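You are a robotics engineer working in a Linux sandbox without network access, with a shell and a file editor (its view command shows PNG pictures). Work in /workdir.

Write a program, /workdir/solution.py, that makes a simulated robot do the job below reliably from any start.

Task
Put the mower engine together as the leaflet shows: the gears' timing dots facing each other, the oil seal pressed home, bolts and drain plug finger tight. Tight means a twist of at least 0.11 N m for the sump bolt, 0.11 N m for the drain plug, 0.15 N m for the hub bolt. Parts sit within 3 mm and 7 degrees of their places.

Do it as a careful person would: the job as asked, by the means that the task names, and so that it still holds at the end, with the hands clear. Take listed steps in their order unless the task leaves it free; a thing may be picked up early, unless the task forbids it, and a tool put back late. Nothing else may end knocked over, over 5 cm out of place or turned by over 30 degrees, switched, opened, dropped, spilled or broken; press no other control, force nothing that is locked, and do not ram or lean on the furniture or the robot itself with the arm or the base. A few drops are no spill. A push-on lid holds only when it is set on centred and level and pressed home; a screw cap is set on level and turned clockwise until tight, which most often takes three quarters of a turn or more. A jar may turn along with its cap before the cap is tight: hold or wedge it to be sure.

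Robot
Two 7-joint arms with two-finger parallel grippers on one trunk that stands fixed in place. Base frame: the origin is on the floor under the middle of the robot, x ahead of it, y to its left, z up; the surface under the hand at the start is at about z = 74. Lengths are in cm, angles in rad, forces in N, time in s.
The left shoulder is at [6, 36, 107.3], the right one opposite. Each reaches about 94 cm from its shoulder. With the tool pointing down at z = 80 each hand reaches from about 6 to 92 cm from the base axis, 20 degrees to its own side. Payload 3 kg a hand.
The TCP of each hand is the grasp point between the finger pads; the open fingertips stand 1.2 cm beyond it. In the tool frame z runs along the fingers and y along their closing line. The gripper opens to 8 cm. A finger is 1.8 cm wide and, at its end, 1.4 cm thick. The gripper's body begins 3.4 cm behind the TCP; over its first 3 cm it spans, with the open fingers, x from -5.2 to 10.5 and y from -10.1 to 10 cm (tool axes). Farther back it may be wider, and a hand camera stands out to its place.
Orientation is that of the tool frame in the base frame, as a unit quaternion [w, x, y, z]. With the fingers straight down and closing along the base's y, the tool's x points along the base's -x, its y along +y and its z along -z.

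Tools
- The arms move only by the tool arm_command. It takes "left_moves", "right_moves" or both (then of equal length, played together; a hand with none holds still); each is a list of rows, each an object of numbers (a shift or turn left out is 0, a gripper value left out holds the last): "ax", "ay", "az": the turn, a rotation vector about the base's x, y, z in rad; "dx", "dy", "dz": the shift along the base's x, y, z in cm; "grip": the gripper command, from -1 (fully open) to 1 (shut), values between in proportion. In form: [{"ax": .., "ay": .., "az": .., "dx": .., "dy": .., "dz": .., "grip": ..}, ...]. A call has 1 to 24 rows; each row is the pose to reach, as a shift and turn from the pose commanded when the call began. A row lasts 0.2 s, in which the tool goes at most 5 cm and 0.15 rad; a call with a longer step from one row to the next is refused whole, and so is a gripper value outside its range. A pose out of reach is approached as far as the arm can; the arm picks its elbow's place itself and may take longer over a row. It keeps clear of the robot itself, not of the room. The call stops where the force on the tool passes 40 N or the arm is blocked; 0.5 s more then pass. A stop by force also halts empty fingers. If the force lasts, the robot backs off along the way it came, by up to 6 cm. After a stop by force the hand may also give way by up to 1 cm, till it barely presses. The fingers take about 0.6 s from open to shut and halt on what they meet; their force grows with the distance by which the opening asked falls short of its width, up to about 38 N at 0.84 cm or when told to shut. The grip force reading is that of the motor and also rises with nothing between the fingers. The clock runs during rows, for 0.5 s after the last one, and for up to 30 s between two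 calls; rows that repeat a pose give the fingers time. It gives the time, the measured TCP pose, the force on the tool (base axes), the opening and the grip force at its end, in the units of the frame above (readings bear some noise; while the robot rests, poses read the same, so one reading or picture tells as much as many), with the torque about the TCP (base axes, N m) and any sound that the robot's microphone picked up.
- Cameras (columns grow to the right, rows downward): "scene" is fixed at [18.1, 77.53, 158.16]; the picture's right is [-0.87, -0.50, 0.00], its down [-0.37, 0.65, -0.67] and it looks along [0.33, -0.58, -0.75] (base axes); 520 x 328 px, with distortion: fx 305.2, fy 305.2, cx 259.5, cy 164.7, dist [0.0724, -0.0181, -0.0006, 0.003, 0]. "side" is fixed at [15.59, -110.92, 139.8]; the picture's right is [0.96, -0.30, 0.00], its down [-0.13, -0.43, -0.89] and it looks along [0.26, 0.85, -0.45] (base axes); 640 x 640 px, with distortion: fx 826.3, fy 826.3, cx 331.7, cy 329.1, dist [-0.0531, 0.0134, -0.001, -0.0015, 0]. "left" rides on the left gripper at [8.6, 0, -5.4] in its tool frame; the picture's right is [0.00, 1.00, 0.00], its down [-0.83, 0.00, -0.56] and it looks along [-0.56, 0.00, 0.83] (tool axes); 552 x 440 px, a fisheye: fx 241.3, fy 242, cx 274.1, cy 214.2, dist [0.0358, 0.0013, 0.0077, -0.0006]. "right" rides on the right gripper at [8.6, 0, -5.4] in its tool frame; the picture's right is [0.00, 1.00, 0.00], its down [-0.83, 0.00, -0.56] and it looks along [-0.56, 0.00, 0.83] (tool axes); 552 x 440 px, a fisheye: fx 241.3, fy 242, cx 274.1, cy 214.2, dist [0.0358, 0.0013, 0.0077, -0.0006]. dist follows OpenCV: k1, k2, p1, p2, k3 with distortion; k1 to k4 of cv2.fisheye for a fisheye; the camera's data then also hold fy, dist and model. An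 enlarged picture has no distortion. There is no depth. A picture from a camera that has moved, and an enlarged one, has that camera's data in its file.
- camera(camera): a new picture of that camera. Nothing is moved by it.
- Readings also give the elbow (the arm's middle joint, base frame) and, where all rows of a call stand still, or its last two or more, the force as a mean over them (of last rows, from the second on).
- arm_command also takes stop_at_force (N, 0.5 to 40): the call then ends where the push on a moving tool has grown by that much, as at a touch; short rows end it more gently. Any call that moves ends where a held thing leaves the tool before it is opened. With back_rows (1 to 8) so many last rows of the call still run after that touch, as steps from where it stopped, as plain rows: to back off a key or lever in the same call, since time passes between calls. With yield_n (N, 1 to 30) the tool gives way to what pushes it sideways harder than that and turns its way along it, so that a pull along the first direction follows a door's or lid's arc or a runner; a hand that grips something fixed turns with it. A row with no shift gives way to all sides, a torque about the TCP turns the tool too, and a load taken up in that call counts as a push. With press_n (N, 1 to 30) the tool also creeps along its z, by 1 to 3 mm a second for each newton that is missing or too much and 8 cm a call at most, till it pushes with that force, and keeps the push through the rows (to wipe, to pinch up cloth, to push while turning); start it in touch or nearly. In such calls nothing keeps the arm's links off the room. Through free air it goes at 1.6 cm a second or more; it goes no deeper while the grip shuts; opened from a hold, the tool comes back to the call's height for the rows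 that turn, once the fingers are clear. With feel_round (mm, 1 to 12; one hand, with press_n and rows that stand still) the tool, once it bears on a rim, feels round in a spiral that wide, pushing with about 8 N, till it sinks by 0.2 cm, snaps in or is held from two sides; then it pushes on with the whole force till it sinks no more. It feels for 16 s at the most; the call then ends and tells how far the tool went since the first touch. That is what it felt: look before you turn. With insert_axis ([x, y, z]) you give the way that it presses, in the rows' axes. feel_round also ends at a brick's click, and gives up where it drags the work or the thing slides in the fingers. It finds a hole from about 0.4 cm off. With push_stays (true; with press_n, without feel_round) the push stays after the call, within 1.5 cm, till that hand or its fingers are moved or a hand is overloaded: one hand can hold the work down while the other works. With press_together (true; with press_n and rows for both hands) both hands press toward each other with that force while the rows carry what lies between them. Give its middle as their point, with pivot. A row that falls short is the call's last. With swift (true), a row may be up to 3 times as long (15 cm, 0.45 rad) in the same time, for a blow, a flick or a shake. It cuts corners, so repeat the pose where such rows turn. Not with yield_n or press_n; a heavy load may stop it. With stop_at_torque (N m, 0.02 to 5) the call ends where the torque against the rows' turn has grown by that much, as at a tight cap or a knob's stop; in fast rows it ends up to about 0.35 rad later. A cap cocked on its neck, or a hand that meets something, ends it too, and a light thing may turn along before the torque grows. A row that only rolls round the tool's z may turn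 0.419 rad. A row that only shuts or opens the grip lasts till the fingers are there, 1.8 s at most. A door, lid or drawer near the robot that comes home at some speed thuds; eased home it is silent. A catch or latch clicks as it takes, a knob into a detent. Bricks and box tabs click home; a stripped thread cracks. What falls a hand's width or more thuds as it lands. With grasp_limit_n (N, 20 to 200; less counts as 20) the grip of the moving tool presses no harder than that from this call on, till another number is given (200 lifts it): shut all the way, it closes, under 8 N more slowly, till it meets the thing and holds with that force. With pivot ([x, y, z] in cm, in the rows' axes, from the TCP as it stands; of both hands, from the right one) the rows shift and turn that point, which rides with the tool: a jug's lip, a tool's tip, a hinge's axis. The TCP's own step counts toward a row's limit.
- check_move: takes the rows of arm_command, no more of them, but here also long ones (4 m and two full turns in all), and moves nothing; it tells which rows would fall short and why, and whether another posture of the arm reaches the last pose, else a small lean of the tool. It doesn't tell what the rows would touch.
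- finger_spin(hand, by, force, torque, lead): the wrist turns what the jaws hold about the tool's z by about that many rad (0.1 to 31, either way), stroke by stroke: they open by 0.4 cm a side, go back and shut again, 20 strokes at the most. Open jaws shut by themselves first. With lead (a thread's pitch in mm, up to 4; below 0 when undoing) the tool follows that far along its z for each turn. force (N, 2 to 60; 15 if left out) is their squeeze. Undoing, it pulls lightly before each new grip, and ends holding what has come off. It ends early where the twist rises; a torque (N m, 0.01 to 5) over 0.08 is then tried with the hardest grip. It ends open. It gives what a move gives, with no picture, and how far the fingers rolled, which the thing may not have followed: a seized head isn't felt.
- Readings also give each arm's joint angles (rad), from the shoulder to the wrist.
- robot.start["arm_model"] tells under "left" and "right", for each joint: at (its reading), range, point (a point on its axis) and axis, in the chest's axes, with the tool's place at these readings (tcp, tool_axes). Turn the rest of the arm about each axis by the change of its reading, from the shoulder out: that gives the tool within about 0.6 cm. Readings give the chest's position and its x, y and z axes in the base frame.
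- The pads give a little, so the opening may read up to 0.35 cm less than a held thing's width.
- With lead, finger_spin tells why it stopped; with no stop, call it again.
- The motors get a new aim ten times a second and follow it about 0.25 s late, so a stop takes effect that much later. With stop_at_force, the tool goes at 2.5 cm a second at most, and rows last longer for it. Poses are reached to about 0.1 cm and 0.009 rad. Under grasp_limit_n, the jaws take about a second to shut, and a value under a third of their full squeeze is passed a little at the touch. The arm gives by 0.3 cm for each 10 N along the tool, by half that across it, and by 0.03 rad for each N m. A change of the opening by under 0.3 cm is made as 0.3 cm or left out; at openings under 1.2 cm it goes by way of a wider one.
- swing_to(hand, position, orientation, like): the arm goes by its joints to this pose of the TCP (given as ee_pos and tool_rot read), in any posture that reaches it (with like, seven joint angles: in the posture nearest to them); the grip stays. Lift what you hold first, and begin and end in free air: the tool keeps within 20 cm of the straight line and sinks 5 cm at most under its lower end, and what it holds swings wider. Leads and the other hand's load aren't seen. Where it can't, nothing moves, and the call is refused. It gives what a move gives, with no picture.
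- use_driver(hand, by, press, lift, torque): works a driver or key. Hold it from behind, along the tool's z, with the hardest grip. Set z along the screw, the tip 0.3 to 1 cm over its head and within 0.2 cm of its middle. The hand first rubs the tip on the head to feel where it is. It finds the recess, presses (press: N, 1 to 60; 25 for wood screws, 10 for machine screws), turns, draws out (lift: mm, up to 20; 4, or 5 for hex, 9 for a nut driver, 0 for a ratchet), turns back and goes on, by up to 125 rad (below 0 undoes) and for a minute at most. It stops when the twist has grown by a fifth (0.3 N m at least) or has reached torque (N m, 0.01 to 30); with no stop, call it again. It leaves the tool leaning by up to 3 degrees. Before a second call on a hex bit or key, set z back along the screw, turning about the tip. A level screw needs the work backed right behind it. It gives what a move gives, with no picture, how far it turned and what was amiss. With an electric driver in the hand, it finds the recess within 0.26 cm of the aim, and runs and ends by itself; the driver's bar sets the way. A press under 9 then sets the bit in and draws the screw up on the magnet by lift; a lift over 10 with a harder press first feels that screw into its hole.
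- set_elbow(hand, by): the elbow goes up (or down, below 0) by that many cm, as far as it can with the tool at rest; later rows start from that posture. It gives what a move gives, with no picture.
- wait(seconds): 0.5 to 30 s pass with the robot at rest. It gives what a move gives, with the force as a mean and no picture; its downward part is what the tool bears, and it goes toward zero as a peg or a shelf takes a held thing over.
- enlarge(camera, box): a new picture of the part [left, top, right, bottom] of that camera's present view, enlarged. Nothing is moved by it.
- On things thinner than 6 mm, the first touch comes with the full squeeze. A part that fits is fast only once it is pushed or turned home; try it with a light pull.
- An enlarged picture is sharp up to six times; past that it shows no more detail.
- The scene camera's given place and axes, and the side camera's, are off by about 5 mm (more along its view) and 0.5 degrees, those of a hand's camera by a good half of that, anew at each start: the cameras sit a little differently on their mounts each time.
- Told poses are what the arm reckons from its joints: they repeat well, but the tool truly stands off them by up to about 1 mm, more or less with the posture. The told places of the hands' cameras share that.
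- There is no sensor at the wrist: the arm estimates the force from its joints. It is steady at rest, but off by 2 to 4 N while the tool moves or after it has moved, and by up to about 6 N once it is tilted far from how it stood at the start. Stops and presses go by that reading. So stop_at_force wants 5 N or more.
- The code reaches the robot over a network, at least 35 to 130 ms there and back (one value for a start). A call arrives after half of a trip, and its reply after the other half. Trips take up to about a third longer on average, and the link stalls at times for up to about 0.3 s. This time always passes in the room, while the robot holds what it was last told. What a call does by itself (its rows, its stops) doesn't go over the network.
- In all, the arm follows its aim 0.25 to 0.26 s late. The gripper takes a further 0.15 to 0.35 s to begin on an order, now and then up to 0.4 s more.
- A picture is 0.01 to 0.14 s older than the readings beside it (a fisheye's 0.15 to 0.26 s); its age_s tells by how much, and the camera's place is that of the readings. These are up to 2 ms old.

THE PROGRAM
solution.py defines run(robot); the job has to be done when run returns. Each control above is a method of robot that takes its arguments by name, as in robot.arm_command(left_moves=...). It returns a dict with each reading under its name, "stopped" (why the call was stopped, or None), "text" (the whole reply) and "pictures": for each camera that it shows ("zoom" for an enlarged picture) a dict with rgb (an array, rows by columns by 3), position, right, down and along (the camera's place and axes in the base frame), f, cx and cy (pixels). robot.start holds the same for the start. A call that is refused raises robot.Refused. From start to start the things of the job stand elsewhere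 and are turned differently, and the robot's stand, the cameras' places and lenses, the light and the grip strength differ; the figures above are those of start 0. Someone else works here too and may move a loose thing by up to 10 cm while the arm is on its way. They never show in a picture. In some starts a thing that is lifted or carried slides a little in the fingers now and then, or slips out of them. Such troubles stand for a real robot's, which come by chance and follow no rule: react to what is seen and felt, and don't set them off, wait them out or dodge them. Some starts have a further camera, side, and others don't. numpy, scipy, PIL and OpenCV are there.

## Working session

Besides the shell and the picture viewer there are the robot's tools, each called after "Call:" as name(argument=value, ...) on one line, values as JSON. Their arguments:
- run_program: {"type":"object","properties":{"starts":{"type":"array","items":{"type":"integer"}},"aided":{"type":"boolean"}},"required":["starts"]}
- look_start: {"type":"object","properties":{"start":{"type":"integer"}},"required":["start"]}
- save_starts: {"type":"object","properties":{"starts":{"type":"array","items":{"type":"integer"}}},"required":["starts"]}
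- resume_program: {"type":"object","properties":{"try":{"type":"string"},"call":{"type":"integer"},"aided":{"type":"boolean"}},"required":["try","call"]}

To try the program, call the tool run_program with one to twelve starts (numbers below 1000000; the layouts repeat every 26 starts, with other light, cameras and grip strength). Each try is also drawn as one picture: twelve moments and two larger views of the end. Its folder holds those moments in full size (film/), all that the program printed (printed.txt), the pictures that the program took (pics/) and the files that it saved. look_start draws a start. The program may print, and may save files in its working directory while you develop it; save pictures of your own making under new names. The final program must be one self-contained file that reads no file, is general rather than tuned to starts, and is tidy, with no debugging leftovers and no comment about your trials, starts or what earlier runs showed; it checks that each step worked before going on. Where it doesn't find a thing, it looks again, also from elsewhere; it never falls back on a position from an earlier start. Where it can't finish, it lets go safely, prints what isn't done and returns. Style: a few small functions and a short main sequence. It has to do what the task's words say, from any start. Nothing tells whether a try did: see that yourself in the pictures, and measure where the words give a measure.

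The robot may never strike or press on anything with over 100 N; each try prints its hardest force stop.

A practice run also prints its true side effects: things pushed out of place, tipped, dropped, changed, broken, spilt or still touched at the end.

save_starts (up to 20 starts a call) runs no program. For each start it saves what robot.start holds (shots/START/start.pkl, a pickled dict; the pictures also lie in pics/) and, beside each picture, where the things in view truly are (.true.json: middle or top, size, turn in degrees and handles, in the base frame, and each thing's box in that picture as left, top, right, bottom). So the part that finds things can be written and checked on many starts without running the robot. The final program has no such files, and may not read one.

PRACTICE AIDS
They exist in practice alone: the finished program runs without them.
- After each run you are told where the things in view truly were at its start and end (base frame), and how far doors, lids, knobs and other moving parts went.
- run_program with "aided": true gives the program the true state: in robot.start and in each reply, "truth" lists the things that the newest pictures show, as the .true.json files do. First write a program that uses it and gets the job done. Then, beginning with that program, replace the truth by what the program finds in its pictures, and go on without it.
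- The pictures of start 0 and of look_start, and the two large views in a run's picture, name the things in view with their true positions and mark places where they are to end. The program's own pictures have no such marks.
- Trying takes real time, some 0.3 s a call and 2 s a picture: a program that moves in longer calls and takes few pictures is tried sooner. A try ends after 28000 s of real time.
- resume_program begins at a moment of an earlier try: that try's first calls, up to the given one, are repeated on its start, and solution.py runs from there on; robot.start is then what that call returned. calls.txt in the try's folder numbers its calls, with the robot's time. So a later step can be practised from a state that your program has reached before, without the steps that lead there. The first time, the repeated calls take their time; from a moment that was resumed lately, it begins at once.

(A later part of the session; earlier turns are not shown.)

```bash
cd /workdir; cat src/e_planning.py
```

```text
# ------------------------------------------------------------------------------------- planning

BENCH_LEVEL, CRUISE = 74, 34
Fit = collections.namedtuple('Fit', 'seats mouth tips width drop spins play', defaults=(24, .8))
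FITS = {  # where a part sits and first meets the engine; how it is gripped, and how far it may slide down by itself
    'crank gear': Fit([(0, 0, 7)], 18.15, 1.28, 3.1, 1.3, 1),
    'camshaft': Fit([(*CAM, 2.4)], 4.1, 6.2, 1.44, .3, 1),
    'strainer': Fit([(*STRAINER, 5.8)], 7.22, 1.9, 2, .3),
    'governor gear': Fit([(*GOVERNOR, 7)], 10, 1.3, 1.6, .6, 16),
    'washer': Fit([(0, 0, 9.2)], 18.15, .05, 3.8, 1),
    'spool': Fit([(*GOVERNOR, 9.05)], 10, .45, 1.3, .4),
    'dowel': Fit([(*at, 6.8) for at in DOWEL_HOLES], 8, 1.45, 1, .2),
    'gasket': Fit([(0, 0, 8)], 9.2, -.7, .87, .95, 1),
    'cover': Fit([(0, 0, 8.12)], 16.6, 3.5, 4.36, .3, 1),
    'sump bolt': Fit([(*at, 7.72) for at in BOLT_HOLES], 11.1, 4.58, 1.25, 2.5, 24, 1.2),
    'drain plug': Fit([(*DRAIN, 11.2)], 11.6, 1.62, 1.7, .2, 6),
    'seal': Fit([(0, 0, 17.7)], 18.15, .36, .55, .3),
    'pulley': Fit([(0, 0, 13.9)], 18.15, .6, 4.8, 1),
    'hub': Fit([(0, 0, 15.7)], 18.15, 1.9, 5.2, .3),
    'hub bolt': Fit([(0, 0, 17.6)], 18.9, 2.76, 1.6, .6),
}
THREADED, SOFT, FIXTURES = ('sump bolt', 'drain plug', 'hub bolt'), ('gasket', 'seal'), ('case', 'racks')
TILTS = (0, 15, -15, 30, -30, 40, -40, 50, -50, 58)
COVER_WEIGHT = (-1.6, 2.4, 0)
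Grasps = collections.namedtuple('Grasps', 'tools cost width opening ends', defaults=[None])
Plan = collections.namedtuple('Plan', 'cost hand grasp width opening fetch_joints seat seat_joints', defaults=[None])


class Thing:
    """A part, a fixture or an unknown obstacle, and where it is."""

    def __init__(self, kind, frame, model=None):
        self.kind, self.frame, self.model = kind, frame, model or MODELS[kind]
        self.seated = False

    @property
    def place(self):
        return self.frame[:3, 3]

    @property
    def middle(self):
        return carry(self.frame, self.model.height / 2 * Z)

    @property
    def foot(self):
        """The point under the middle that is as low as the thing reaches."""
        return np.r_[self.middle[:2], self.place[2] - self.model.tipped(tilt_of(self.frame))[2, 3]]

    @property
    def upright(self):
        return tilt_of(self.frame) < .1

    @property
    def lying(self):
        """Whether it is a bolt on its side."""
        return self.kind in THREADED and .6 < tilt_of(self.frame) < 2.4

    @property
    def round(self):
        return FITS[self.kind].spins == 24 and self.kind not in THREADED

    def rolls(self, frame):
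        """The frame with each turn that a hexagon head may have."""
        return frame @ spins(60)[range(-5, 5) if self.kind in THREADED else [0]]

    def blocks(self):
        """Upright prisms from the floor up that cover the thing."""
        lean = math.sin(tilt_of(self.frame))
        for prism in self.model.prisms:
            ends = carry(self.frame, [(x, y, z) for x, y, _ in prism.circles for z in (prism.low, prism.high)])
            radii = np.repeat(prism.circles[:, 2], 2) + .1 * isinstance(prism, Gear)
            circles = np.c_[ends[:, :2], radii][::1 if lean > .1 else 2]
            yield Prism(circles, 0, (ends[:, 2] + lean * radii).max(), None if lean > .1 else prism.wall)

    def corners(self, margin):
        """Points round the thing, to aim a picture at."""
        middles = carry(self.frame, [(x, y, z) for prism in self.model.prisms for x, y, _ in prism.circles
                                     for z in (prism.low, prism.high)])
        radii = np.array([r for prism in self.model.prisms for r in prism.circles[:, 2] for _ in range(2)])
        ways = np.r_[np.eye(3), -np.eye(3)] @ self.frame[:3, :3].T
        reach = radii[:, None] * [1, 1, 0, 1, 1, 0] + margin
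        return (middles[:, None] + reach[..., None] * ways).reshape(-1, 3)


@functools.cache
def hand_skin(opening):
    """Points on the hand, each with the room that it needs."""
    pads = Model(fingers(opening)).skin(.35)
    return np.r_[np.c_[pads, np.where(pads[:, 2] > -1, .03, .12)], np.c_[BODY_SKIN, np.full(len(BODY_SKIN), .3)]]


def sides(blocks, points, reach):
    """For each block near the points: the block, which points, and their level distance from it."""
    low, high = points.min(0) - reach, points.max(0) + reach
    for block in blocks:
        if block.high > low[2] and (abs(np.clip(block.middle, low[:2], high[:2]) - block.middle) < block.radius).all():
            near = np.flatnonzero(points[:, 2] < block.high + reach)
            near = near[(abs(points[near, :2] - block.middle) < block.radius + reach).all(1)]
            yield block, near, block.gap(points[near])


def crowding(blocks, points, room):
    """A cost for each set of points: it grows as they near the blocks, and is inf where one lacks its room."""
    count, size = points.shape[:2]
    points, cost = points.reshape(-1, 3), np.zeros(count)
    for block, near, side in sides(blocks, points, 2 + room.max()):
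        above, gaps = points[near, 2] - block.high, np.full(count, 9.)
        np.minimum.at(gaps, near // size, np.hypot(np.maximum(side, 0), np.maximum(above, 0)) - room[near % size])
        cost += np.where(gaps < 0, np.inf, np.exp(-abs(gaps) / .4))
    return cost


def hand_crowding(blocks, tools, opening, costs=0.):
    """Adds the crowding of the open hand to the costs of poses; a few of its points weed out most poses first."""
    skin, crowd = hand_skin(opening), np.where(np.isfinite(costs), np.zeros(len(tools)), np.inf)
    for points in (skin[::23], skin):
        free = np.isfinite(crowd)
        crowd[free] = crowding(blocks, spread(tools[free], points), points[:, 3]) if free.any() else 0
    return costs + crowd


def lift_needed(blocks, points, room):
    """How far each set of points has to rise for every point to have its room above the blocks."""
    count, size = points.shape[:2]
    points, lift = points.reshape(-1, 3), np.zeros(count)
    for block, near, side in sides(blocks, points, room.max()):
        need = room[near % size]
        np.maximum.at(lift, near // size, (side < need) * (block.high + need - points[near, 2]))
    return lift


def snagged(thing, tools, opening):
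    """Which poses the open hand can't come straight down to without touching a thing."""
    points, hit = spread(inv(thing.frame) @ tools, hand_skin(opening)), np.zeros(len(tools), bool)
    for lift in (0, .5, 1, 1.7, 2.6, 4):
        above = points + lift * thing.frame[2, :3]
        near = np.nonzero(abs(above).max(-1) < max(thing.model.radius, thing.model.height))
        hit[near[0][thing.model.distance(above[near]) < 0]] = True
    return hit


def spread(tools, points):
    return points[:, :3] @ tools[:, :3, :3].mT + tools[:, None, :3, 3]


def raised(frames, lifts):
    frames = frames.copy()
    frames[..., 2, 3] += lifts
    return frames


def spins(count):
    return np.array([flat(0, 0, 0, k * 2 * math.pi / count) for k in range(count)])


def upright_grasp(tips, tilt):
    """The tool over the z axis, leaning about its closing line, with its lowest corner at a height."""
    low, aside = 1.2 * math.cos(tilt) + .9 * abs(math.sin(tilt)), 1.2 * abs(math.sin(tilt)) - .9 * math.cos(tilt)
    return pose((math.copysign(max(aside, 0), tilt), 0, tips + low), turn(tilt * Y)) @ DOWN


def band_grips(model):
    """Frames on the band of a soft ring, away from any ears, with their y axis across it."""
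    rim, out = next(model.prisms[0].outlines(min(.8, 4 / model.radius)))
    middles = rim - out * model.prisms[0].wall / 2
    free = np.all([np.ones(len(rim)), *(ear.beside(middles) > .9 for ear in model.prisms[1:])], 0)
    return np.array([flat(*at, heading(way) + side * math.pi / 2)
                     for at, way in zip(middles[free], out[free]) for side in (-1, 1)])


@functools.cache
def top_grasps(kind):
    """Grasps of a part from its upper end."""
    fit, soft, own, families = FITS[kind], kind in SOFT, list(Thing(kind, np.eye(4)).blocks()), []
    sides = band_grips(MODELS[kind]) if soft else spins(12)[1::2] if kind in THREADED else spins(24)
    for short, tilt in itertools.product((0, .35)[:1 + (fit.tips < 0)], np.radians(TILTS[3 * soft:])):
        tools = sides @ upright_grasp(fit.tips + short, tilt)
        sag = .6 * abs(tools[:, :3, 1] @ np.cross(COVER_WEIGHT, Z)) * (kind == 'cover')
        costs = 2 * abs(tilt) + 4 * short + sag + hand_crowding(own, tools, fit.width + .9)
        families.append(Grasps(tools, costs, fit.width, fit.width + .9))
    return families


def lying_grasps(thing, floor):
    """Grasps of a bolt, by its shank or its head, that leave its tip free."""
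    shank, flange = thing.model.prisms[1:3]
    local = inv(flat(*thing.place[:2], floor + .08, heading(thing.frame[:3, 2]))) @ thing.frame
    crest, face = carry(local, (0, 0, flange.low))[0] - flange.radius * local[2, 2], carry(local, (0, 0, flange.high))
    for lean in np.radians([50, 40, 30, 15, 0]):
        grasps = upright_grasp(0, lean) @ spins(2)
        corner = carry(grasps[0], (-.9, 0, 1.2))[0]
        if shank.high > 4:
            x = crest - .2 - corner - (2 * flange.radius - .2) * math.tan(lean)
            yield Grasps(inv(local) @ flat(x, 0) @ grasps, 2 * abs(lean - .4), 2 * shank.radius, 2 * shank.radius + .9)
        if lean:
            x, z = face[0] + .1 + 1.8 * math.cos(lean) - corner, max(0, face[2] - 1.8 * math.sin(lean))
            width = FITS[thing.kind].width
            yield Grasps(inv(local) @ flat(x, 0, z) @ grasps, 1.5 + 2 * abs(lean - .6), width, width + .9)


def pinched(tools, points, margin):
    """Which of the points lie between the pads, grown by a margin, and their span along the closing line."""
    x, y, z = np.moveaxis(spread(inv(tools), points), -1, 0)
    between = (abs(x) < .9 + margin) & (z < 1.2 + margin)
    return between, np.where(between, y, 9).min(1), np.where(between, y, -9).max(1)


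def rough_grasps(thing, floor, chance, square, count=1200):
    """Random grasps across and along a thing, however it rests; only square ones are sure to hold it as it is."""
    along, skew, lean, roll, offset, lift = chance.uniform(-1, 1, (6, count, 1))
    side, length, tilted = np.arange(count)[:, None] % 6, thing.model.height, math.sin(tilt_of(thing.frame)) > .1
    yaw, free, thin = math.pi * (side + skew), tilted and not square, tilted and thing.middle[2] < floor + 1.2
    endwise, lean = (side < 2) & free, 1.15 * np.cbrt(lean) if square else .95 * lean
    skew, roll = free * np.where(endwise, .15, .8) * skew ** 3, free * np.where(endwise, .15, .45) * roll ** 3
    yaw = heading(thing.frame[:3, 2]) + skew + math.pi * (side + endwise / 2) if tilted else yaw
    tools = np.tile(np.eye(4), (count, 1, 1))
    tools[:, :3, :3] = axes = turn(yaw * Z) @ turn(roll * X) @ turn(lean * Y) @ DOWN[:3, :3]
    tools[:, :3, 3] = carry(thing.frame, (.5 + .55 * along) * length * Z)
    tools[:, :3, 3] += .9 * offset * axes[..., 0] - (.6 + .4 * square * lift) * axes[..., 2]
    lowest = floor + .08 + abs(axes[:, 2]) @ (.9, 2.4, 1.2)
    tools[:, 2, 3] = lowest + .5 * lift[:, 0] ** 4 if thin else np.maximum(lowest, tools[:, 2, 3])
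    skin = carry(thing.frame, thing.model.skin(max(.25, thing.model.radius / 10)))
    (_, low, high), (_, firm_low, firm_high) = pinched(tools, skin, .12), pinched(tools, skin, -.12)
    tools[:, :3, 3] += axes[..., 1] * ((low + high) / 2)[:, None]
    held = length * pinched(tools, carry(thing.frame, np.linspace(0, length, 50)[:, None] * Z), -.05)[0].mean(1)
    costs = (3 * abs(np.sin(2 * skew)) + abs(lean) + 3 * abs(roll) + abs(along) + endwise)[:, 0] + 1.5 / (held + .05)
    firm = (held > min(.25, length / 4)) & (firm_high - firm_low > high - low - .1 - .5 * abs(skew[:, 0]))
    firm &= (skin @ axes[..., 2].T).min(0) - (tools[:, :3, 3] * axes[..., 2]).sum(1) > -3.1
    openings = np.ceil((high - low + .45 + .3 * square) / .25) * .25
    for opening in np.unique(openings[firm & (openings < 8)]):
        some = firm & (openings == opening)
        yield Grasps(inv(thing.frame) @ tools[some], costs[some], None, opening)


def put_down(thing, grasps, tilt):
    """The grasps, with the thing's frames over the origin of a floor: as it is, or at a tilt with the hand on top."""
    frames = np.array([shifted(thing.frame, -thing.foot) if tilt is None else
                       thing.model.tipped(tilt) @ flat(0, 0, 0, -heading(tool[:3, 2])) for tool in grasps.tools])
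    skin = hand_skin(grasps.opening)
    lifts = np.maximum(0, (skin[:, 3] + .03 - spread(frames @ grasps.tools, skin)[..., 2]).max(1))
    return grasps._replace(cost=grasps.cost + np.where(lifts < .4, 3 * lifts, np.inf), ends=raised(frames, lifts))


def righting_tilts(thing):
    """Tilts to let a tumbled thing go at, so that it comes to rest nearer to upright; the best first."""
    model, now = thing.model, tilt_of(thing.frame)
    ends = {tilt: max(model.settled(tilt - .2), model.settled(tilt + .2)) for tilt in (*model.rests, *LEANS[::25])}
    tilts = [tilt for tilt, end in ends.items() if end < now - .1 and abs(tilt - end) < .9 and now - tilt < 1.8]
    return sorted(tilts, key=lambda tilt: (ends[tilt], abs(tilt - ends[tilt])))[:7]


def rough_pushes(thing, floor, chance, opening, side, count=1500):
    """Random poses with one fingertip beside a thing; their ends are shifted by a level push into it."""
    yaw, lean, roll, course, gap, lift = chance.uniform(-1, 1, (6, count, 1))
    tools, ways = np.tile(np.eye(4), (count, 1, 1)), turn(math.pi * course * Z)[..., 0]
    tools[:, :3, :3] = turn(math.pi * yaw * Z) @ turn(.6 * roll ** 3 * X) @ turn(lean * Y) @ DOWN[:3, :3]
    finger = spread(tools, Model(fingers(opening)[3 * side:][:1]).skin(.35))
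    lowest = finger[..., 2].min(1, keepdims=True)
    tips = np.c_[np.average(finger[..., :2], 1, (finger[..., 2:] < lowest[:, None] + .5) * np.ones(2)), lowest]
    skin = carry(thing.frame, thing.model.skin(.5))
    spots = chance.choice(skin, count)
    spots[:, 2] = floor + .12 + lift[:, 0] ** 4 * np.maximum(0, spots[:, 2] - floor - .4)
    tools[:, :3, 3] = spots - tips - (1.7 + .8 * gap) * ways
    askew = abs(np.cross(ways, spots - skin.mean(0))[:, 2]) / max(thing.model.radius, thing.model.height / 2)
    ends = pose() + np.zeros((count, 1, 1))
    ends[:, :3, 3] = (4.2 + .8 * gap) * ways
    return Grasps(inv(thing.frame) @ tools, 5 * askew + abs(lean[:, 0]) + abs(roll[:, 0]), None, opening, ends @ thing.frame)


class Scene:
    """What is known of the bench, and the hands that work on it."""

    def __init__(self, hands):
        self.hands, self.things, self.level = hands, [], BENCH_LEVEL
        self.bench = self.case = self.bare = self.task = None
        self.just_seen, self.setbacks, self.chance = False, 0, np.random.default_rng(0)

    def place_engine(self, bench):
        self.bench, self.level, self.case = bench, bench[2, 3], Thing('case', bench, CASE)
        self.things = [self.case, Thing('racks', bench, RACKS)]

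    def loose(self, *kinds):
        return [thing for thing in self.things if thing.kind in (kinds or FITS) and not thing.seated]

    def seats(self, kind):
        """The seats for a kind of part that are still empty."""
        seats = [self.bench @ flat(*at) for at in FITS[kind].seats]
        return [seat for seat in seats if not any(
            thing.kind == kind and thing.seated and norm((thing.frame - seat)[:2, 3]) < 1 for thing in self.things)]

    def whim(self, size=None):
        """Random costs that grow with the setbacks, so that a failed way isn't just tried again."""
        return self.setbacks * self.chance.random(size)

    def blocks(self, but=None):
        top = box(-200, 200, -200, 200, 0, self.level)
        return [top, *(block for thing in self.things if thing is not but for block in thing.blocks())]

    def screens(self, but=None):
        return [(thing.model, thing.frame) for thing in self.things if thing is not but]

    def floor(self, feet):
        """The height of the fixed thing that a loose one stands on, given its foot."""
        fixed = [block for thing in self.things if thing.seated or thing.kind in FIXTURES for block in thing.blocks()]
        return np.max([np.where((block.gap(feet) < .3) & (block.high < feet[..., 2] + .75), block.high, self.level)
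                       for block in fixed], 0)

    def perch(self, hand, tools):
        """The poses at cruising height above these; far ones are drawn in a little."""
        tools, out = raised(tools, self.level + CRUISE - tools[..., 2, 3]), tools[..., :2, 3] - hand.arm.shoulder[:2]
        tools[..., :2, 3] -= unit(out) * np.clip(norm(out, axis=-1, keepdims=True) - 74, 0, 5)
        return tools

    def reach(self, hand, tools, costs, blocks):
        """Adds the arm's strain to the costs of tool poses; gives the postures at cruising height too."""
        costs, joints, open_ones = costs.copy(), np.zeros((len(tools), 7)), np.flatnonzero(np.isfinite(costs))
        if len(open_ones):
            tools = tools[open_ones]
            low, strain = hand.arm.postures(tools)
            halfway, between = hand.arm.solve(raised(tools, self.level + 14 - tools[:, 2, 3]), low, 12)
            joints[open_ones], above = hand.arm.solve(self.perch(hand, tools), halfway, 20)
            balls, other_shoulder = hand.arm.balls(low), disc(23, 0, 200, at=hand.arm.shoulder[:2] * (1, -1))
            crowd = crowding([other_shoulder, *blocks], balls, np.full(balls.shape[1], 6.))
            costs[open_ones] += strain + (between + above) / 2 + crowd
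        return costs, joints

    def releases(self, tools, fit, width, blocks):
        """The lowest tool poses above these that leave room for the fingers, shut and open; and their costs."""
        skin = np.r_[hand_skin(round(width - .1, 2)), hand_skin(fit.width + fit.play)]
        lifts = lift_needed(blocks, spread(tools, skin), skin[:, 3] + .1)
        tools = raised(tools, lifts)
        cost = hand_crowding(blocks, tools, fit.width + fit.play, np.where(lifts > fit.drop, np.inf, .3 * lifts))
        return tools, cost + 3 * np.maximum(0, -tools[:, 2, 0] - .3)

    def fetches(self, thing, families):
        """For each hand and each family of grasps: what they cost, and the postures above them."""
        blocks = self.blocks(thing)
        screens = [block for block in blocks if 0 < block.distance(thing.middle) < 9 and block.high > thing.middle[2] + 2]
        for grasps in families:
            tools = thing.frame @ grasps.tools
            crowd = hand_crowding(blocks, tools, grasps.opening, grasps.cost)
            eyes = spread(raised(tools, 3.5), np.array([CAMERA_PLACE]))[:, 0]
            crowd += 2 * np.any([block.hides(eyes, thing.middle) for block in screens], 0)
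            some = np.argsort(crowd)[:min(200, np.isfinite(crowd).sum())]
            crowd[np.setdiff1d(range(len(crowd)), some[~snagged(thing, tools[some], grasps.opening)][:80])] = np.inf
            for hand in self.hands:
                yield hand, grasps, *self.reach(hand, tools, crowd + self.whim() + self.whim(len(tools)), blocks)

    def plan(self, thing, seat):
        """The best way for one hand to bring a thing to a seat, or None."""
        fit, blocks, best = FITS[thing.kind], self.blocks(thing), Plan(np.inf, *[None] * 7)
        families = lying_grasps(thing, self.floor(thing.foot)) if thing.lying else top_grasps(thing.kind)
        for hand, grasps, fetch, joints in self.fetches(thing, families):
            if fetch.min() < best.cost:
                count = len(fetch) if fit.spins == 1 else 2 if thing.lying else 1
                some = np.repeat([k for k in fetch.argsort()[:count] if fetch[k] < best.cost], fit.spins)
                tools = seat @ np.tile(spins(fit.spins), (len(some) // fit.spins, 1, 1)) @ grasps.tools[some]
                tools, cost = self.releases(tools, fit, grasps.width, blocks)
                cost, end_joints = self.reach(hand, tools, cost + fetch[some], blocks)
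                k = cost.argmin()
                if cost[k] < best.cost:
                    grasp = grasps.tools[some[k]]
                    best = Plan(cost[k], hand, grasp, *grasps[2:4], joints[some[k]], tools[k] @ inv(grasp), end_joints[k])
        return best if best.hand else None

    def plan_upright(self, tips, opening, sweep=0):
        """The best hand, pose and posture with the fingertips at a point and room to turn clockwise by sweep."""
        tools, blocks = pose(tips + 1.2 * Z) @ spins(36) @ DOWN, self.blocks()
        crowd, options = hand_crowding(blocks, tools, opening), []
        windows = (np.arange(36)[:, None] - np.arange(-1, math.ceil(sweep / rad(10)) + 1)) % 36
        for hand in self.hands:
            costs, joints = self.reach(hand, tools, crowd, blocks)
            jumps = abs(np.diff(joints[windows], axis=1)).max((1, 2)) > .6
            costs = np.where(jumps, np.inf, costs[windows].max(1) + costs[windows].mean(1))
            k = costs.argmin()
            options.append((costs[k] + .3 * (abs(hand.tool[1, 3]) > 55), hand, tools[k], joints[k]))
        cost, *way = min(options, key=lambda option: option[0])
        if cost == np.inf:
            raise Trouble('no hand gets there')
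        return way

    def plan_turning(self, tips, opening):
        """As plan_upright, with the widest stroke that there is room for."""
        for sweep in np.radians([120, 100, 80, 60, 40]):
            with contextlib.suppress(Trouble):
                return *self.plan_upright(tips, opening, sweep - rad(10)), sweep
        raise Trouble('no hand has room to turn')

    def room(self, thing, spots):
        """How far the spots are from all other things; low ones count as farther off."""
        return np.min([block.beside(spots) + 4 * (block.high < self.level + 4) for block in self.blocks(thing)[1:]], 0)

    def clearings(self, thing):
        """Spots of bare bench top, the roomiest and handiest first."""
        spots, chosen = self.bare, []
        worth = 2 * np.minimum(self.room(thing, spots), thing.model.radius + 11) - .08 * norm(spots - thing.place, axis=1)
        worth -= .15 * abs(spots[:, 0] - 52) + .1 * abs(spots[:, 1])
        for spot in spots[np.argsort(-worth)]:
            if len(chosen) < 5 and all(norm(spot - other) > 9 for other in chosen):
                chosen.append(spot)
        return chosen

    def draw(self, thing, deal, rounds):
        """Plans for the best few of the grasps that deal gives at random; hard places get more rounds."""
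        plans = []
        for patience in range(rounds):
            plans += [Plan(costs[k], hand, grasps.tools[k], *grasps[2:4], joints[k], grasps.ends[k])
                      for hand, grasps, costs, joints in self.fetches(thing, deal())
                      for k in [costs.argmin()] if costs[k] < np.inf]
            if any(plan.cost < 3.5 + patience / 4 + self.setbacks for plan in plans):
                break
        return sorted(plans, key=lambda plan: plan.cost)[:3]

    def holds(self, thing, tilt=None):
        """Ways to take hold of a thing and to put it down again: as it is, or at a tilt."""
        def deal():
            families = top_grasps(thing.kind) if big else rough_grasps(thing, floor, self.chance, tilt is not None)
            return (put_down(thing, grasps, tilt) for grasps in families)

        big, floor = thing.model.radius > 5, self.floor(thing.foot)
        return self.draw(thing, deal, 1 if big else 20 if tilt is None else 6)

    def plan_shift(self, thing, tilt=None):
        """A way to set a thing down on bare bench top, at a tilt or so that it can go to its seat from there."""
        start, blocks = thing.frame, self.blocks(thing)
        for plan, spot in itertools.product(self.holds(thing, tilt), self.clearings(thing)):
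            frames = pose(spot) @ spins(12) @ plan.seat
            tools = frames @ plan.grasp
            costs, ends = self.reach(plan.hand, tools, hand_crowding(blocks, tools, plan.opening + .5), blocks)
            for k in np.argsort(costs + abs(ends - plan.fetch_joints).max(1) / 4)[:min(3, np.isfinite(costs).sum())]:
                thing.frame = frames[k]
                onward, thing.frame = tilt is not None or self.plan(thing, self.seats(thing.kind)[0]), start
                if onward:
                    return plan._replace(seat=frames[k], seat_joints=ends[k])
        return None

    def plan_nudge(self, thing):
        """A way to push a thing a little towards more room or easier reach with one fingertip, or None."""
        def worth(spots):
            far = np.min([norm((spots - hand.arm.shoulder)[:, :2], axis=1) for hand in self.hands], 0)
            off = norm(spots[:, None, :2] - self.bare[::3, :2], axis=-1).min(1)
            return np.minimum(self.room(thing, spots), 10) - np.maximum(0, far - 72) - np.maximum(0, off - 5)

        def deal():
            for opening, side in ((0, 0), (7.5, 0), (7.5, 1)):
                pushes = rough_pushes(thing, self.floor(thing.foot), self.chance, opening, side)
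                ways = (pushes.ends - thing.frame)[:, :3, 3]
                costs = pushes.cost + 3 - worth(thing.middle + 3 * unit(ways)) + worth(thing.middle[None])
                costs[costs > np.median(costs)] = np.inf
                for share in (1, .66, .33):
                    costs[lift_needed(blocks, core + 3.3 * share * unit(ways)[:, None], np.zeros(len(core))) > .25] = np.inf
                    costs = hand_crowding(blocks, (thing.frame + share * (pushes.ends - thing.frame)) @ pushes.tools, opening, costs)
                yield pushes._replace(cost=costs)

        blocks, core = self.blocks(thing), self.chance.choice(carry(thing.frame, thing.model.skin(.5)), 40)
        core += .25 * unit(thing.middle - core)
        return next(iter(self.draw(thing, deal, 10)), None)
```

```bash
cd /workdir; cat src/f_handling.py src/g_survey.py
```

```text
# ------------------------------------------------------------------------------------- handling

Dot = collections.namedtuple('Dot', 'place weights contrast')
DOTS = {'crank gear': Dot((0, 1.75, 1.2), (0, 1, -1), .15), 'camshaft': Dot((0, -3.05, 5.8), (-1, 0, 0), .12)}


def rise(scene, hand):
    gap = scene.level + CRUISE - hand.tool[2, 3]
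    if gap > 1:
        lifts = np.minimum([.4, 1, 2, 3.5, 6, *range(9, int(gap) + 8, 4)], gap)
        hand.send(np.outer(lifts[:np.argmax(lifts) + 1], [0, 0, 1, 0, 0, 0]))


def cruise(scene, hand, goal, joints):
    """Swing to a pose high above the bench; in stages, if the arm can't do it at once."""
    try:
        arrived = hand.swing(goal, joints)
    except Trouble:
        postures = np.linspace(hand.reading('joint angles'), joints, 5)[1:]
        tools = hand.arm.forward(postures)[0]
        tools[:, 2, 3], tools[-1] = np.maximum(tools[:, 2, 3], scene.level + CRUISE), goal
        arrived = all(map(hand.swing, tools, hand.arm.solve(tools, postures)[0]))
    if not arrived:
        raise Trouble('the arm was stopped on its way')


def park(scene, hand):
    goal = pose((30, math.copysign(62, hand.arm.shoulder[1]), scene.level + CRUISE + 4)) @ DOWN
    if norm(goal[:3, 3] - hand.tool[:3, 3]) > 3:
        rise(scene, hand)
        cruise(scene, hand, goal, hand.arm.postures(goal[None])[0][0])


def fly(scene, hand, tool, joints):
    """Bring a hand to cruising height above a pose; the other hand makes room first."""
    rise(scene, hand)
    for other in scene.hands:
        if other is not hand:
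            park(scene, other)
    cruise(scene, hand, scene.perch(hand, tool), joints)


def headroom(scene, hand, tool, room):
    """How far above a pose the hand has to be to have that much room all round."""
    skin = hand_skin(round(hand.opening, 1))
    return lift_needed(scene.blocks(), spread(tool[None], skin), skin[:, 3] + room)[0]


def lower(scene, hand, goal, opening=None, last=0.):
    """Down to a pose: briskly through free air, guarded near things and over the last stretch."""
    brisk = max(last, scene.level + 11 - goal[2, 3], headroom(scene, hand, goal, 2))
    if hand.tool[2, 3] > goal[2, 3] + brisk + 1:
        hand.move(raised(goal, brisk), stride=4, grip=opening)
    elif opening:
        hand.grip(opening)
    if norm(goal[:3, 3] - hand.tool[:3, 3]) > .15 and hand.creep(goal) > .3:
        raise Trouble('the hand met something on its way down')


def leanings(model, frame, floor):
    """The frame of a lying thing with one end or the other propped up."""
    middle, skin = carry(frame, model.height / 2 * Z), model.skin(.5)
    frames = np.array([turned(frame, pitch * laid(frame)[:3, 1], middle) for pitch in np.linspace(-.6, .6, 13)])
    return raised(frames, floor - spread(frames, skin)[..., 2].min(1))


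def fit_tumbled(thing, views, frame, floor, reach, screens):
    """Refine the frame of a thing that isn't upright; at rest on the floor, if that fits about as well."""
    model, spin, along = thing.model, .08 * (not thing.round), flat(0, 0, floor, heading(frame[:3, 2]))
    centre, tilt = model.height / 2 * Z, min(model.rests, key=lambda tilt: abs(tilt - tilt_of(frame)))
    rest = along @ model.tipped(tilt) @ inv(laid(frame)) @ frame
    rest = shifted(rest, (carry(frame, centre) - carry(rest, centre)) * [1, 1, 0])
    axes, level = laid(frame)[:3, [2, 1, 0]], np.c_[np.eye(3), rest[:3, 2], Y, Z]
    frame, share = refine(model, views, frame, (.2, .2, .15, spin, .05, .05), reach, screens, axes, centre)
    rest, other = refine(model, views, rest, (.2, .2, .02, spin, 0, .05), reach + .1, screens, level, centre)
    return rest if other > share - .06 else frame, max(share, other)


def locate(scene, thing, views, span=1., sweep=None, propped=True):
    """Fit a resting thing to the pictures, within span of its known place; returns the share of edges that fit."""
    model, screens, floor = thing.model, scene.screens(thing), scene.floor(thing.foot)
    tilted = math.sin(tilt_of(thing.frame)) > .1
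    sweep = sweep or min(.3, span / model.radius / 4 * (1 + 2 * tilted))
    angles = np.linspace(-sweep, sweep, max(7, int(sweep / .05))) if tilted or not thing.round else [0]
    frames = [turned(thing.frame, angle * Z, thing.middle) for angle in angles]
    steps, reach = np.linspace(-span, span, 21), max(.12, span / 6)
    starts = [likeliest(model, views, frames, grid(steps, steps, [0]), span / 10, screens, .03 / span)]
    if thing.lying and propped:
        frames = [turned(frame, angle * Z, thing.middle) for frame in leanings(model, starts[0], floor) for angle in (-.08, 0, .08)]
        starts.append(likeliest(model, views, frames, grid(*[np.linspace(-1, 1, 17)] * 2, [0]), .12, screens, .02))
    fits = []
    for handicap, frame in zip((0, .04), starts):
        if thing.kind in THREADED:
            frame = likeliest(model, views, thing.rolls(frame), grid(*[steps[9:12]] * 2, [0]), span / 10, screens)
        frame, share = (refine(model, views, frame, (.2, .2, .05, 0, 0, .08 * (not thing.round)), reach, screens)
                        if thing.upright else fit_tumbled(thing, views, frame, floor, reach, screens))
        fits.append((share - handicap, laid(frame) if thing.lying else frame))
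    share, frame = max(fits, key=lambda fit: fit[0])
    thing.frame = frame if share > .35 else thing.frame
    return share


def shows(scene, thing, view):
    """The share of a thing's edges that a picture has where they are expected; None if the thing is hidden."""
    points, normals = view.model_edges(thing.model, thing.frame, scene.screens(thing))
    if len(points) > 20:
        return view.match(view.pixels(points), normals, max(2., .1 * view.scale(thing.place)))[1].mean()
    return None


def read_dot(scene, thing, views):
    """Turn a gear's frame by whole teeth to where its timing dot shows; returns whether it shows."""
    dot = DOTS[thing.kind]
    frames = thing.frame @ spins(next(prism.count for prism in thing.model.prisms if isinstance(prism, Gear)))
    points, contrast, weight = spread(frames, dot.place + grid(*[(-.07, .07)] * 2, [0])), 0, 1e-9
    for view in views:
        seen = view.sees(points.mean(1) + .1 * Z, scene.screens()) * view.scale(thing.place)
        tone = np.log(view.sample(view.pixels(points)).mean(1)) @ dot.weights
        contrast, weight = contrast + seen * (tone - np.maximum(np.roll(tone, 2), np.roll(tone, -2))), weight + seen
    contrast = contrast / weight + np.zeros(len(frames))
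    second, best = np.argsort(contrast)[-2:]
    clear = contrast[best] > max(dot.contrast, 1.6 * contrast[second])
    thing.frame = frames[best * clear]
    return clear


def route(scene, hand, goal, joints, berth):
    """Tool poses and postures on the way to a goal, which keep a berth from the engine's middle while they can."""
    start, end = hand.reading('joint angles'), hand.arm.solve(goal[None], joints[None])[0][0]
    middle = carry(scene.bench, ENGINE_MIDDLE)[:2]
    line = hand.arm.forward(np.linspace(start, end, 200))[0][:, :2, 3] - middle
    line = np.r_[line[:1], unit(line) * np.maximum(norm(line, axis=1, keepdims=True), berth), line[-1:]] + middle
    lengths = np.r_[0, np.cumsum(norm(np.diff(line, axis=0), axis=1))]
    shares = np.linspace(0, 1, 1 + math.ceil(max(lengths[-1] / 9, abs(end - start).max() / .5)))
    postures = start + np.outer(shares, end - start)
    tools = hand.arm.forward(postures)[0]
    tools[:, :2, 3] = np.array([np.interp(shares * lengths[-1], lengths, place) for place in line.T]).T
    tools[:, 2, 3] = np.interp(shares, (0, 1), (hand.aim[2, 3], goal[2, 3]))
    tools[0], tools[-1] = hand.aim, goal
    return tools, hand.arm.solve(tools, postures)[0]


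def skim(scene, hand, tools, postures):
    """The same way, as low as the things under it allow; gives the postures' strain too."""
    between = np.linspace(postures[:-1], postures[1:], 7, axis=1).reshape(-1, 7)
    passed, balls = hand.arm.forward(between)[0], hand.arm.balls(between)
    points = np.r_[hand_skin(round(hand.opening, 1))[:, :3], carry(inv(hand.grasp), hand.load.model.skin(.8))]
    blocks, sunk = [box(-200, 200, -200, 200, 0, scene.level + 1.5), *scene.blocks()], passed[:, 2, 3] - scene.level
    lifts = np.maximum(lift_needed(blocks, spread(raised(passed, -sunk), points), np.full(len(points), 1.8)),
                       lift_needed(blocks, balls - sunk[:, None, None] * Z, np.full(balls.shape[1], 6.)))
    heights = scene.level + lifts.reshape(-1, 7).max(1)
    tools = raised(tools, np.maximum(np.r_[heights, tools[-1, 2, 3]], np.r_[tools[0, 2, 3], heights]) - tools[:, 2, 3])
    return tools, *hand.arm.solve(tools, postures)


def ferry(scene, hand, goal, joints):
    """Carry the held thing to above a tool pose: low, and round the engine rather than across it."""
    central = norm((goal @ inv(hand.grasp))[:2, 3] - scene.bench[:2, 3]) < 1
    for berth in (15, 11, 0)[2 * central:]:
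        tools, postures, strain = skim(scene, hand, *route(scene, hand, goal, joints, berth))
        if strain.max() < 2 + 2 * strain[[0, -1]].max() < np.inf and abs(np.diff(postures, axis=0)).max() < .8:
            break
    if not (hand.move(tools[0], stride=1) and all(map(hand.swing, tools[1:], postures[1:]))):
        raise Trouble(f'the {hand.load.kind} met something on its way')


def regard(scene, hand):
    """Look at the held thing, and note how it sits in the fingers."""
    thing, grasp = hand.load, hand.grasp
    thing.frame, model = hand.tool @ inv(grasp), thing.model
    view, screens, centre = hand.look(thing.corners(.8)), scene.screens(), grasp[:3, 3]
    views = [view.reddened() if thing.kind == 'gasket' else view]
    side, up = hand.tool[:3, 1], thing.frame[:3, 2]
    axes, spin = np.c_[unit(np.cross(side, up)), side, up], .06 * (not thing.round)

    def fitted(frame, tilt, handicap):
        slack = (.15, .06, .1, .4 * tilt, tilt, spin)
        frame, share = refine(model, views, frame, slack, .15 + model.radius * tilt, screens, axes, centre)
        return share - handicap, frame

    shifts = grid(np.linspace(-.3, .3, 7), np.linspace(-.15, .15, 5), (-.1, 0, .1)) @ axes.T
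    near = likeliest(model, views, thing.rolls(thing.frame), shifts, .1, screens, .2)
    fits = [fitted(near, 0, 0), fitted(near, .06, .06)]
    if max(fit[0] for fit in fits) < .7 or model.height > 3 * model.radius:
        turns = grid([0], np.linspace(-.6, .6, 17), np.linspace(-.18, .18, 9) if model.radius > 5 else [0]) @ axes.T
        frames = [turned(frame, vector, hand.tool[:3, 3]) for vector in turns for frame in thing.rolls(thing.frame)]
        shifts = grid(np.linspace(-.6, .6, 9), [0], np.linspace(-1.2, .3, 11)) @ axes.T
        fits.append(fitted(likeliest(model, views, frames, shifts, .15 + model.radius / 50, screens), .06, .07))
    share, frame = max(fits, key=lambda fit: fit[0])
    thing.frame = frame
    if share < .35:
        raise Trouble(f'the {thing.kind} is not seen in the hand')
    hand.grasp = inv(thing.frame) @ hand.tool


def sight_case(scene, hand, near):
    """How far from its known place this hand sees the engine round a point, and the pictures."""
    views = [hand.look(), hand.look(near + 4 * grid((-1, 1), (-1, 1), (0,)))]
    target = next((thing for thing in scene.things if thing.kind == 'cover' and thing.seated), scene.case)
    screens = scene.screens(target) + ([(hand.load.model, hand.load.frame)] if hand.load else [])
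    shifts = grid(*[np.linspace(-.4, .4, 11)] * 2, (-.12, 0, .12))
    frame = likeliest(target.model, views, [target.frame], shifts, .08, screens, .1)
    frame, share = refine(target.model, views, frame, (.1, .1, .06, 0, 0, 0), .12, screens)
    return (frame[:3, 3] - target.place) * (share > .3), views


# --------------------------------------------------------------------------------------- survey

def station(scene, hands, eye, points, tilts=(0, 15), height=CRUISE):
    """Bring a camera to about above eye, facing the points; returns the hand that got there most easily."""
    options = []
    for hand in hands:
        ways = grid(tilts, range(0, 360, 30), (0, 7, 14))
        back = unit(hand.arm.shoulder[:2] + (45, 0) - eye[:2])
        tools = np.array([pose(axes=turn(rad(yaw) * Z) @ turn(rad(tilt) * Y)) @ DOWN for tilt, yaw, _ in ways])
        tools[:, :2, 3] = eye[:2] + ways[:, 2:] * back - (tools @ hand.camera)[:, :2, 3]
        tools[:, 2, 3] = scene.level + height
        framed = np.array([hand.framed(hand.view_from(tool).pixels(points)).mean() for tool in tools])
        costs, joints = scene.reach(hand, tools, 10 * (1 - framed) + ways[:, 2] / 4, scene.blocks())
        costs += .3 * abs(joints - hand.reading('joint angles')).max(1)
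        k = costs.argmin()
        options.append((costs[k] + .8 * (abs(hand.tool[1, 3]) > 55), hand, tools[k], joints[k]))
    cost, hand, tool, joints = min(options, key=lambda option: option[0])
    if cost == np.inf:
        raise Trouble('no hand can look there')
    fly(scene, hand, tool, joints)
    if height < CRUISE or hand.opening < 7.5:
        hand.move(tool, grip=8)
    return hand


def vantage(scene, hands, eye, points, *ways):
    return station(scene, hands, eye, points, *ways).look(points)


def peek(scene, thing, shun=None):
    """Station a hand for a slanting view of a thing, from a side where little hides it and far from shun."""
    eyes, points = ring(thing.middle + 26 * Z, 13), thing.corners(0)[::3] + .1 * Z
    hidden = [np.any([model.hides(carry(inv(frame), points), carry(inv(frame), eye))
                      for model, frame in scene.screens(thing)], 0).mean() for eye in eyes]
    costs = 10 * np.array(hidden) + norm(eyes[:, :2] - (45, 0), axis=1) / 20 + scene.whim(len(eyes)) / 2
    costs += 0 if shun is None else np.maximum(0, 20 - norm((eyes - shun)[:, :2], axis=1)) / 2
    return station(scene, scene.hands, eyes[costs.argmin()], thing.corners(2.5), (0, 15, -15), 27)


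def ring(middle, radius):
    return middle + radius * spins(12)[:, :3, 0]


def spot_case(views):
    """The bench frame, roughly: the crankcase stands on the largest patch of yellow."""
    xs, ys = np.arange(20, 100, .5), np.arange(-55, 55, .5)
    spots, yellow = grid(xs, ys, [BENCH_LEVEL]), 0
    for view in views:
        red, green, blue = view.sample(view.pixels(spots).reshape(len(xs), -1, 2)).reshape(-1, 3).T
        yellow += (green - blue > np.maximum(.27 * green, 2.5 * abs(red - green))) & view.sees(spots)
    mass = cv2.GaussianBlur(cv2.blur(np.minimum(yellow, 1).astype('f4').reshape(len(xs), -1), (44, 39)), (0, 0), 6)
    frames = [flat(*spots[mass.argmax()], yaw) @ flat(*-PLATE.middle) for yaw in np.linspace(-.3, .3, 11)]
    frame = likeliest(CASE, views, frames, grid(*[np.linspace(-9, 9, 55)] * 2, (-1, 0, 1)), .33, pull=.005)
    return refine(CASE, views, frame, (.5, .5, .5, 0, 0, .03), .5)


def find_case(scene):
    views = [hand.look() for hand in scene.hands]
    for y in (0, -25, 25, None):
        frame, share = spot_case(views)
        if share > .45:
            return frame
        if y is not None:
            views = [station(scene, scene.hands, np.array([45, y]), ring(np.array([55, y, BENCH_LEVEL]), 20)).look()]
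    raise Trouble('the engine is not in sight')


def fit_mount(views, bench):
    """The bench frame from pictures of the crankcase from several sides; corrects the views' mount."""
    shifts, rows, seen = grid(*[np.linspace(-1.8, 1.8, 25)] * 2, np.linspace(-1.5, 1.5, 5)), [.3 * np.eye(6)[3:]], [0 * Z]
    for view in views:
        frame = likeliest(CASE, [view], [bench], shifts, .2, pull=.01)
        frame, share = refine(CASE, [view], frame, (.3, .3, .5, 0, 0, .02), .3)
        rows.append(3 * share ** 2 * np.c_[np.eye(3), -view.told[:3, :3]])
        seen.append(3 * share ** 2 * (frame - bench)[:3, 3])
    shift, mount = np.linalg.lstsq(np.concatenate(rows), np.concatenate(seen))[0].reshape(2, 3)
    for view in views:
        view.set_mount(view.mount + np.r_[mount, 0, 0, 0])
    frame, share = refine(CASE, views, shifted(bench, shift), (.5, .5, .5, 0, 0, .02, .3, .3, .5, .008, .008, .008), .3)
    if share < .5:
        raise Trouble('the engine does not show clearly')
    return frame


def pad_offset(view, tool, opening):
    """How far from their true place the camera sees the dark faces of the finger pads."""
    pads = Model([box(side * (opening / 2 + .066), side * (opening / 2 + 1.005), -.5, 1, 0, .75, seen='top')
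                  for side in (-1, 1)], .05)
    frame = tool @ pose(axes=np.c_[Y, Z, X])
    near = likeliest(pads, [view], [frame], grid(*[np.linspace(-.4, .4, 17)] * 3), .05, pull=.1)
    seen, share = refine(pads, [view], near, (.2, .2, .2), .12)
    return (seen - frame)[:3, 3] * (share > .6)


def calibrate(scene):
    """Correct the cameras' mounts by the crankcase and the fingers; gives the bench frame and the pictures."""
    frames, pictures, middle = [], [], carry(scene.bench, ENGINE_MIDDLE)
    for hand in scene.hands:
        views = [vantage(scene, [hand], middle + aside, ring(middle, 11), [tilt], 27)
                 for aside, tilt in (((-17, 0, 0), -10), ((0, 13, 0), 0), ((-2, 0, 0), 35), ((0, -13, 0), 0))]
        frame, whole = fit_mount(views, scene.bench), hand.look()
        for _ in range(5):
            offset = pad_offset(View(whole.lens, views[0].mount), hand.tool, hand.opening)
            views[0].mount[:3] -= offset @ whole.told[:3, :3]
            frame = refine(CASE, views, frame, (.2, .2, .2, 0, 0, .005, 0, 0, 0, .005, .005, .005), .2)[0]
        hand.mount = views[0].mount
        frames.append(frame)
        pictures += views
    return flat(*np.mean(frames, 0)[:3, 3], heading(np.mean(frames, 0)[:3, 0])), pictures


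def overview(scene):
    """Pictures of the whole work area; after setbacks they are taken from other places."""
    spots = [(x, y, 0) for y, xs in ((-33, (-4, 16)), (-8, (16, -4)), (16, (-4, 16)), (41, (16, -4))) for x in xs]
    eyes = np.array(spots) * (1.6, 1.2, 0) - (7.6, 0, 0) + np.clip(3 * (scene.whim((8, 3)) - scene.whim((8, 3))), -7, 7)
    views = []
    for eye, spot in zip(carry(scene.bench, eyes), carry(scene.bench, spots)):
        with contextlib.suppress(Trouble):
            views.append(vantage(scene, scene.hands, eye, ring(spot, 20)))
    return views
```

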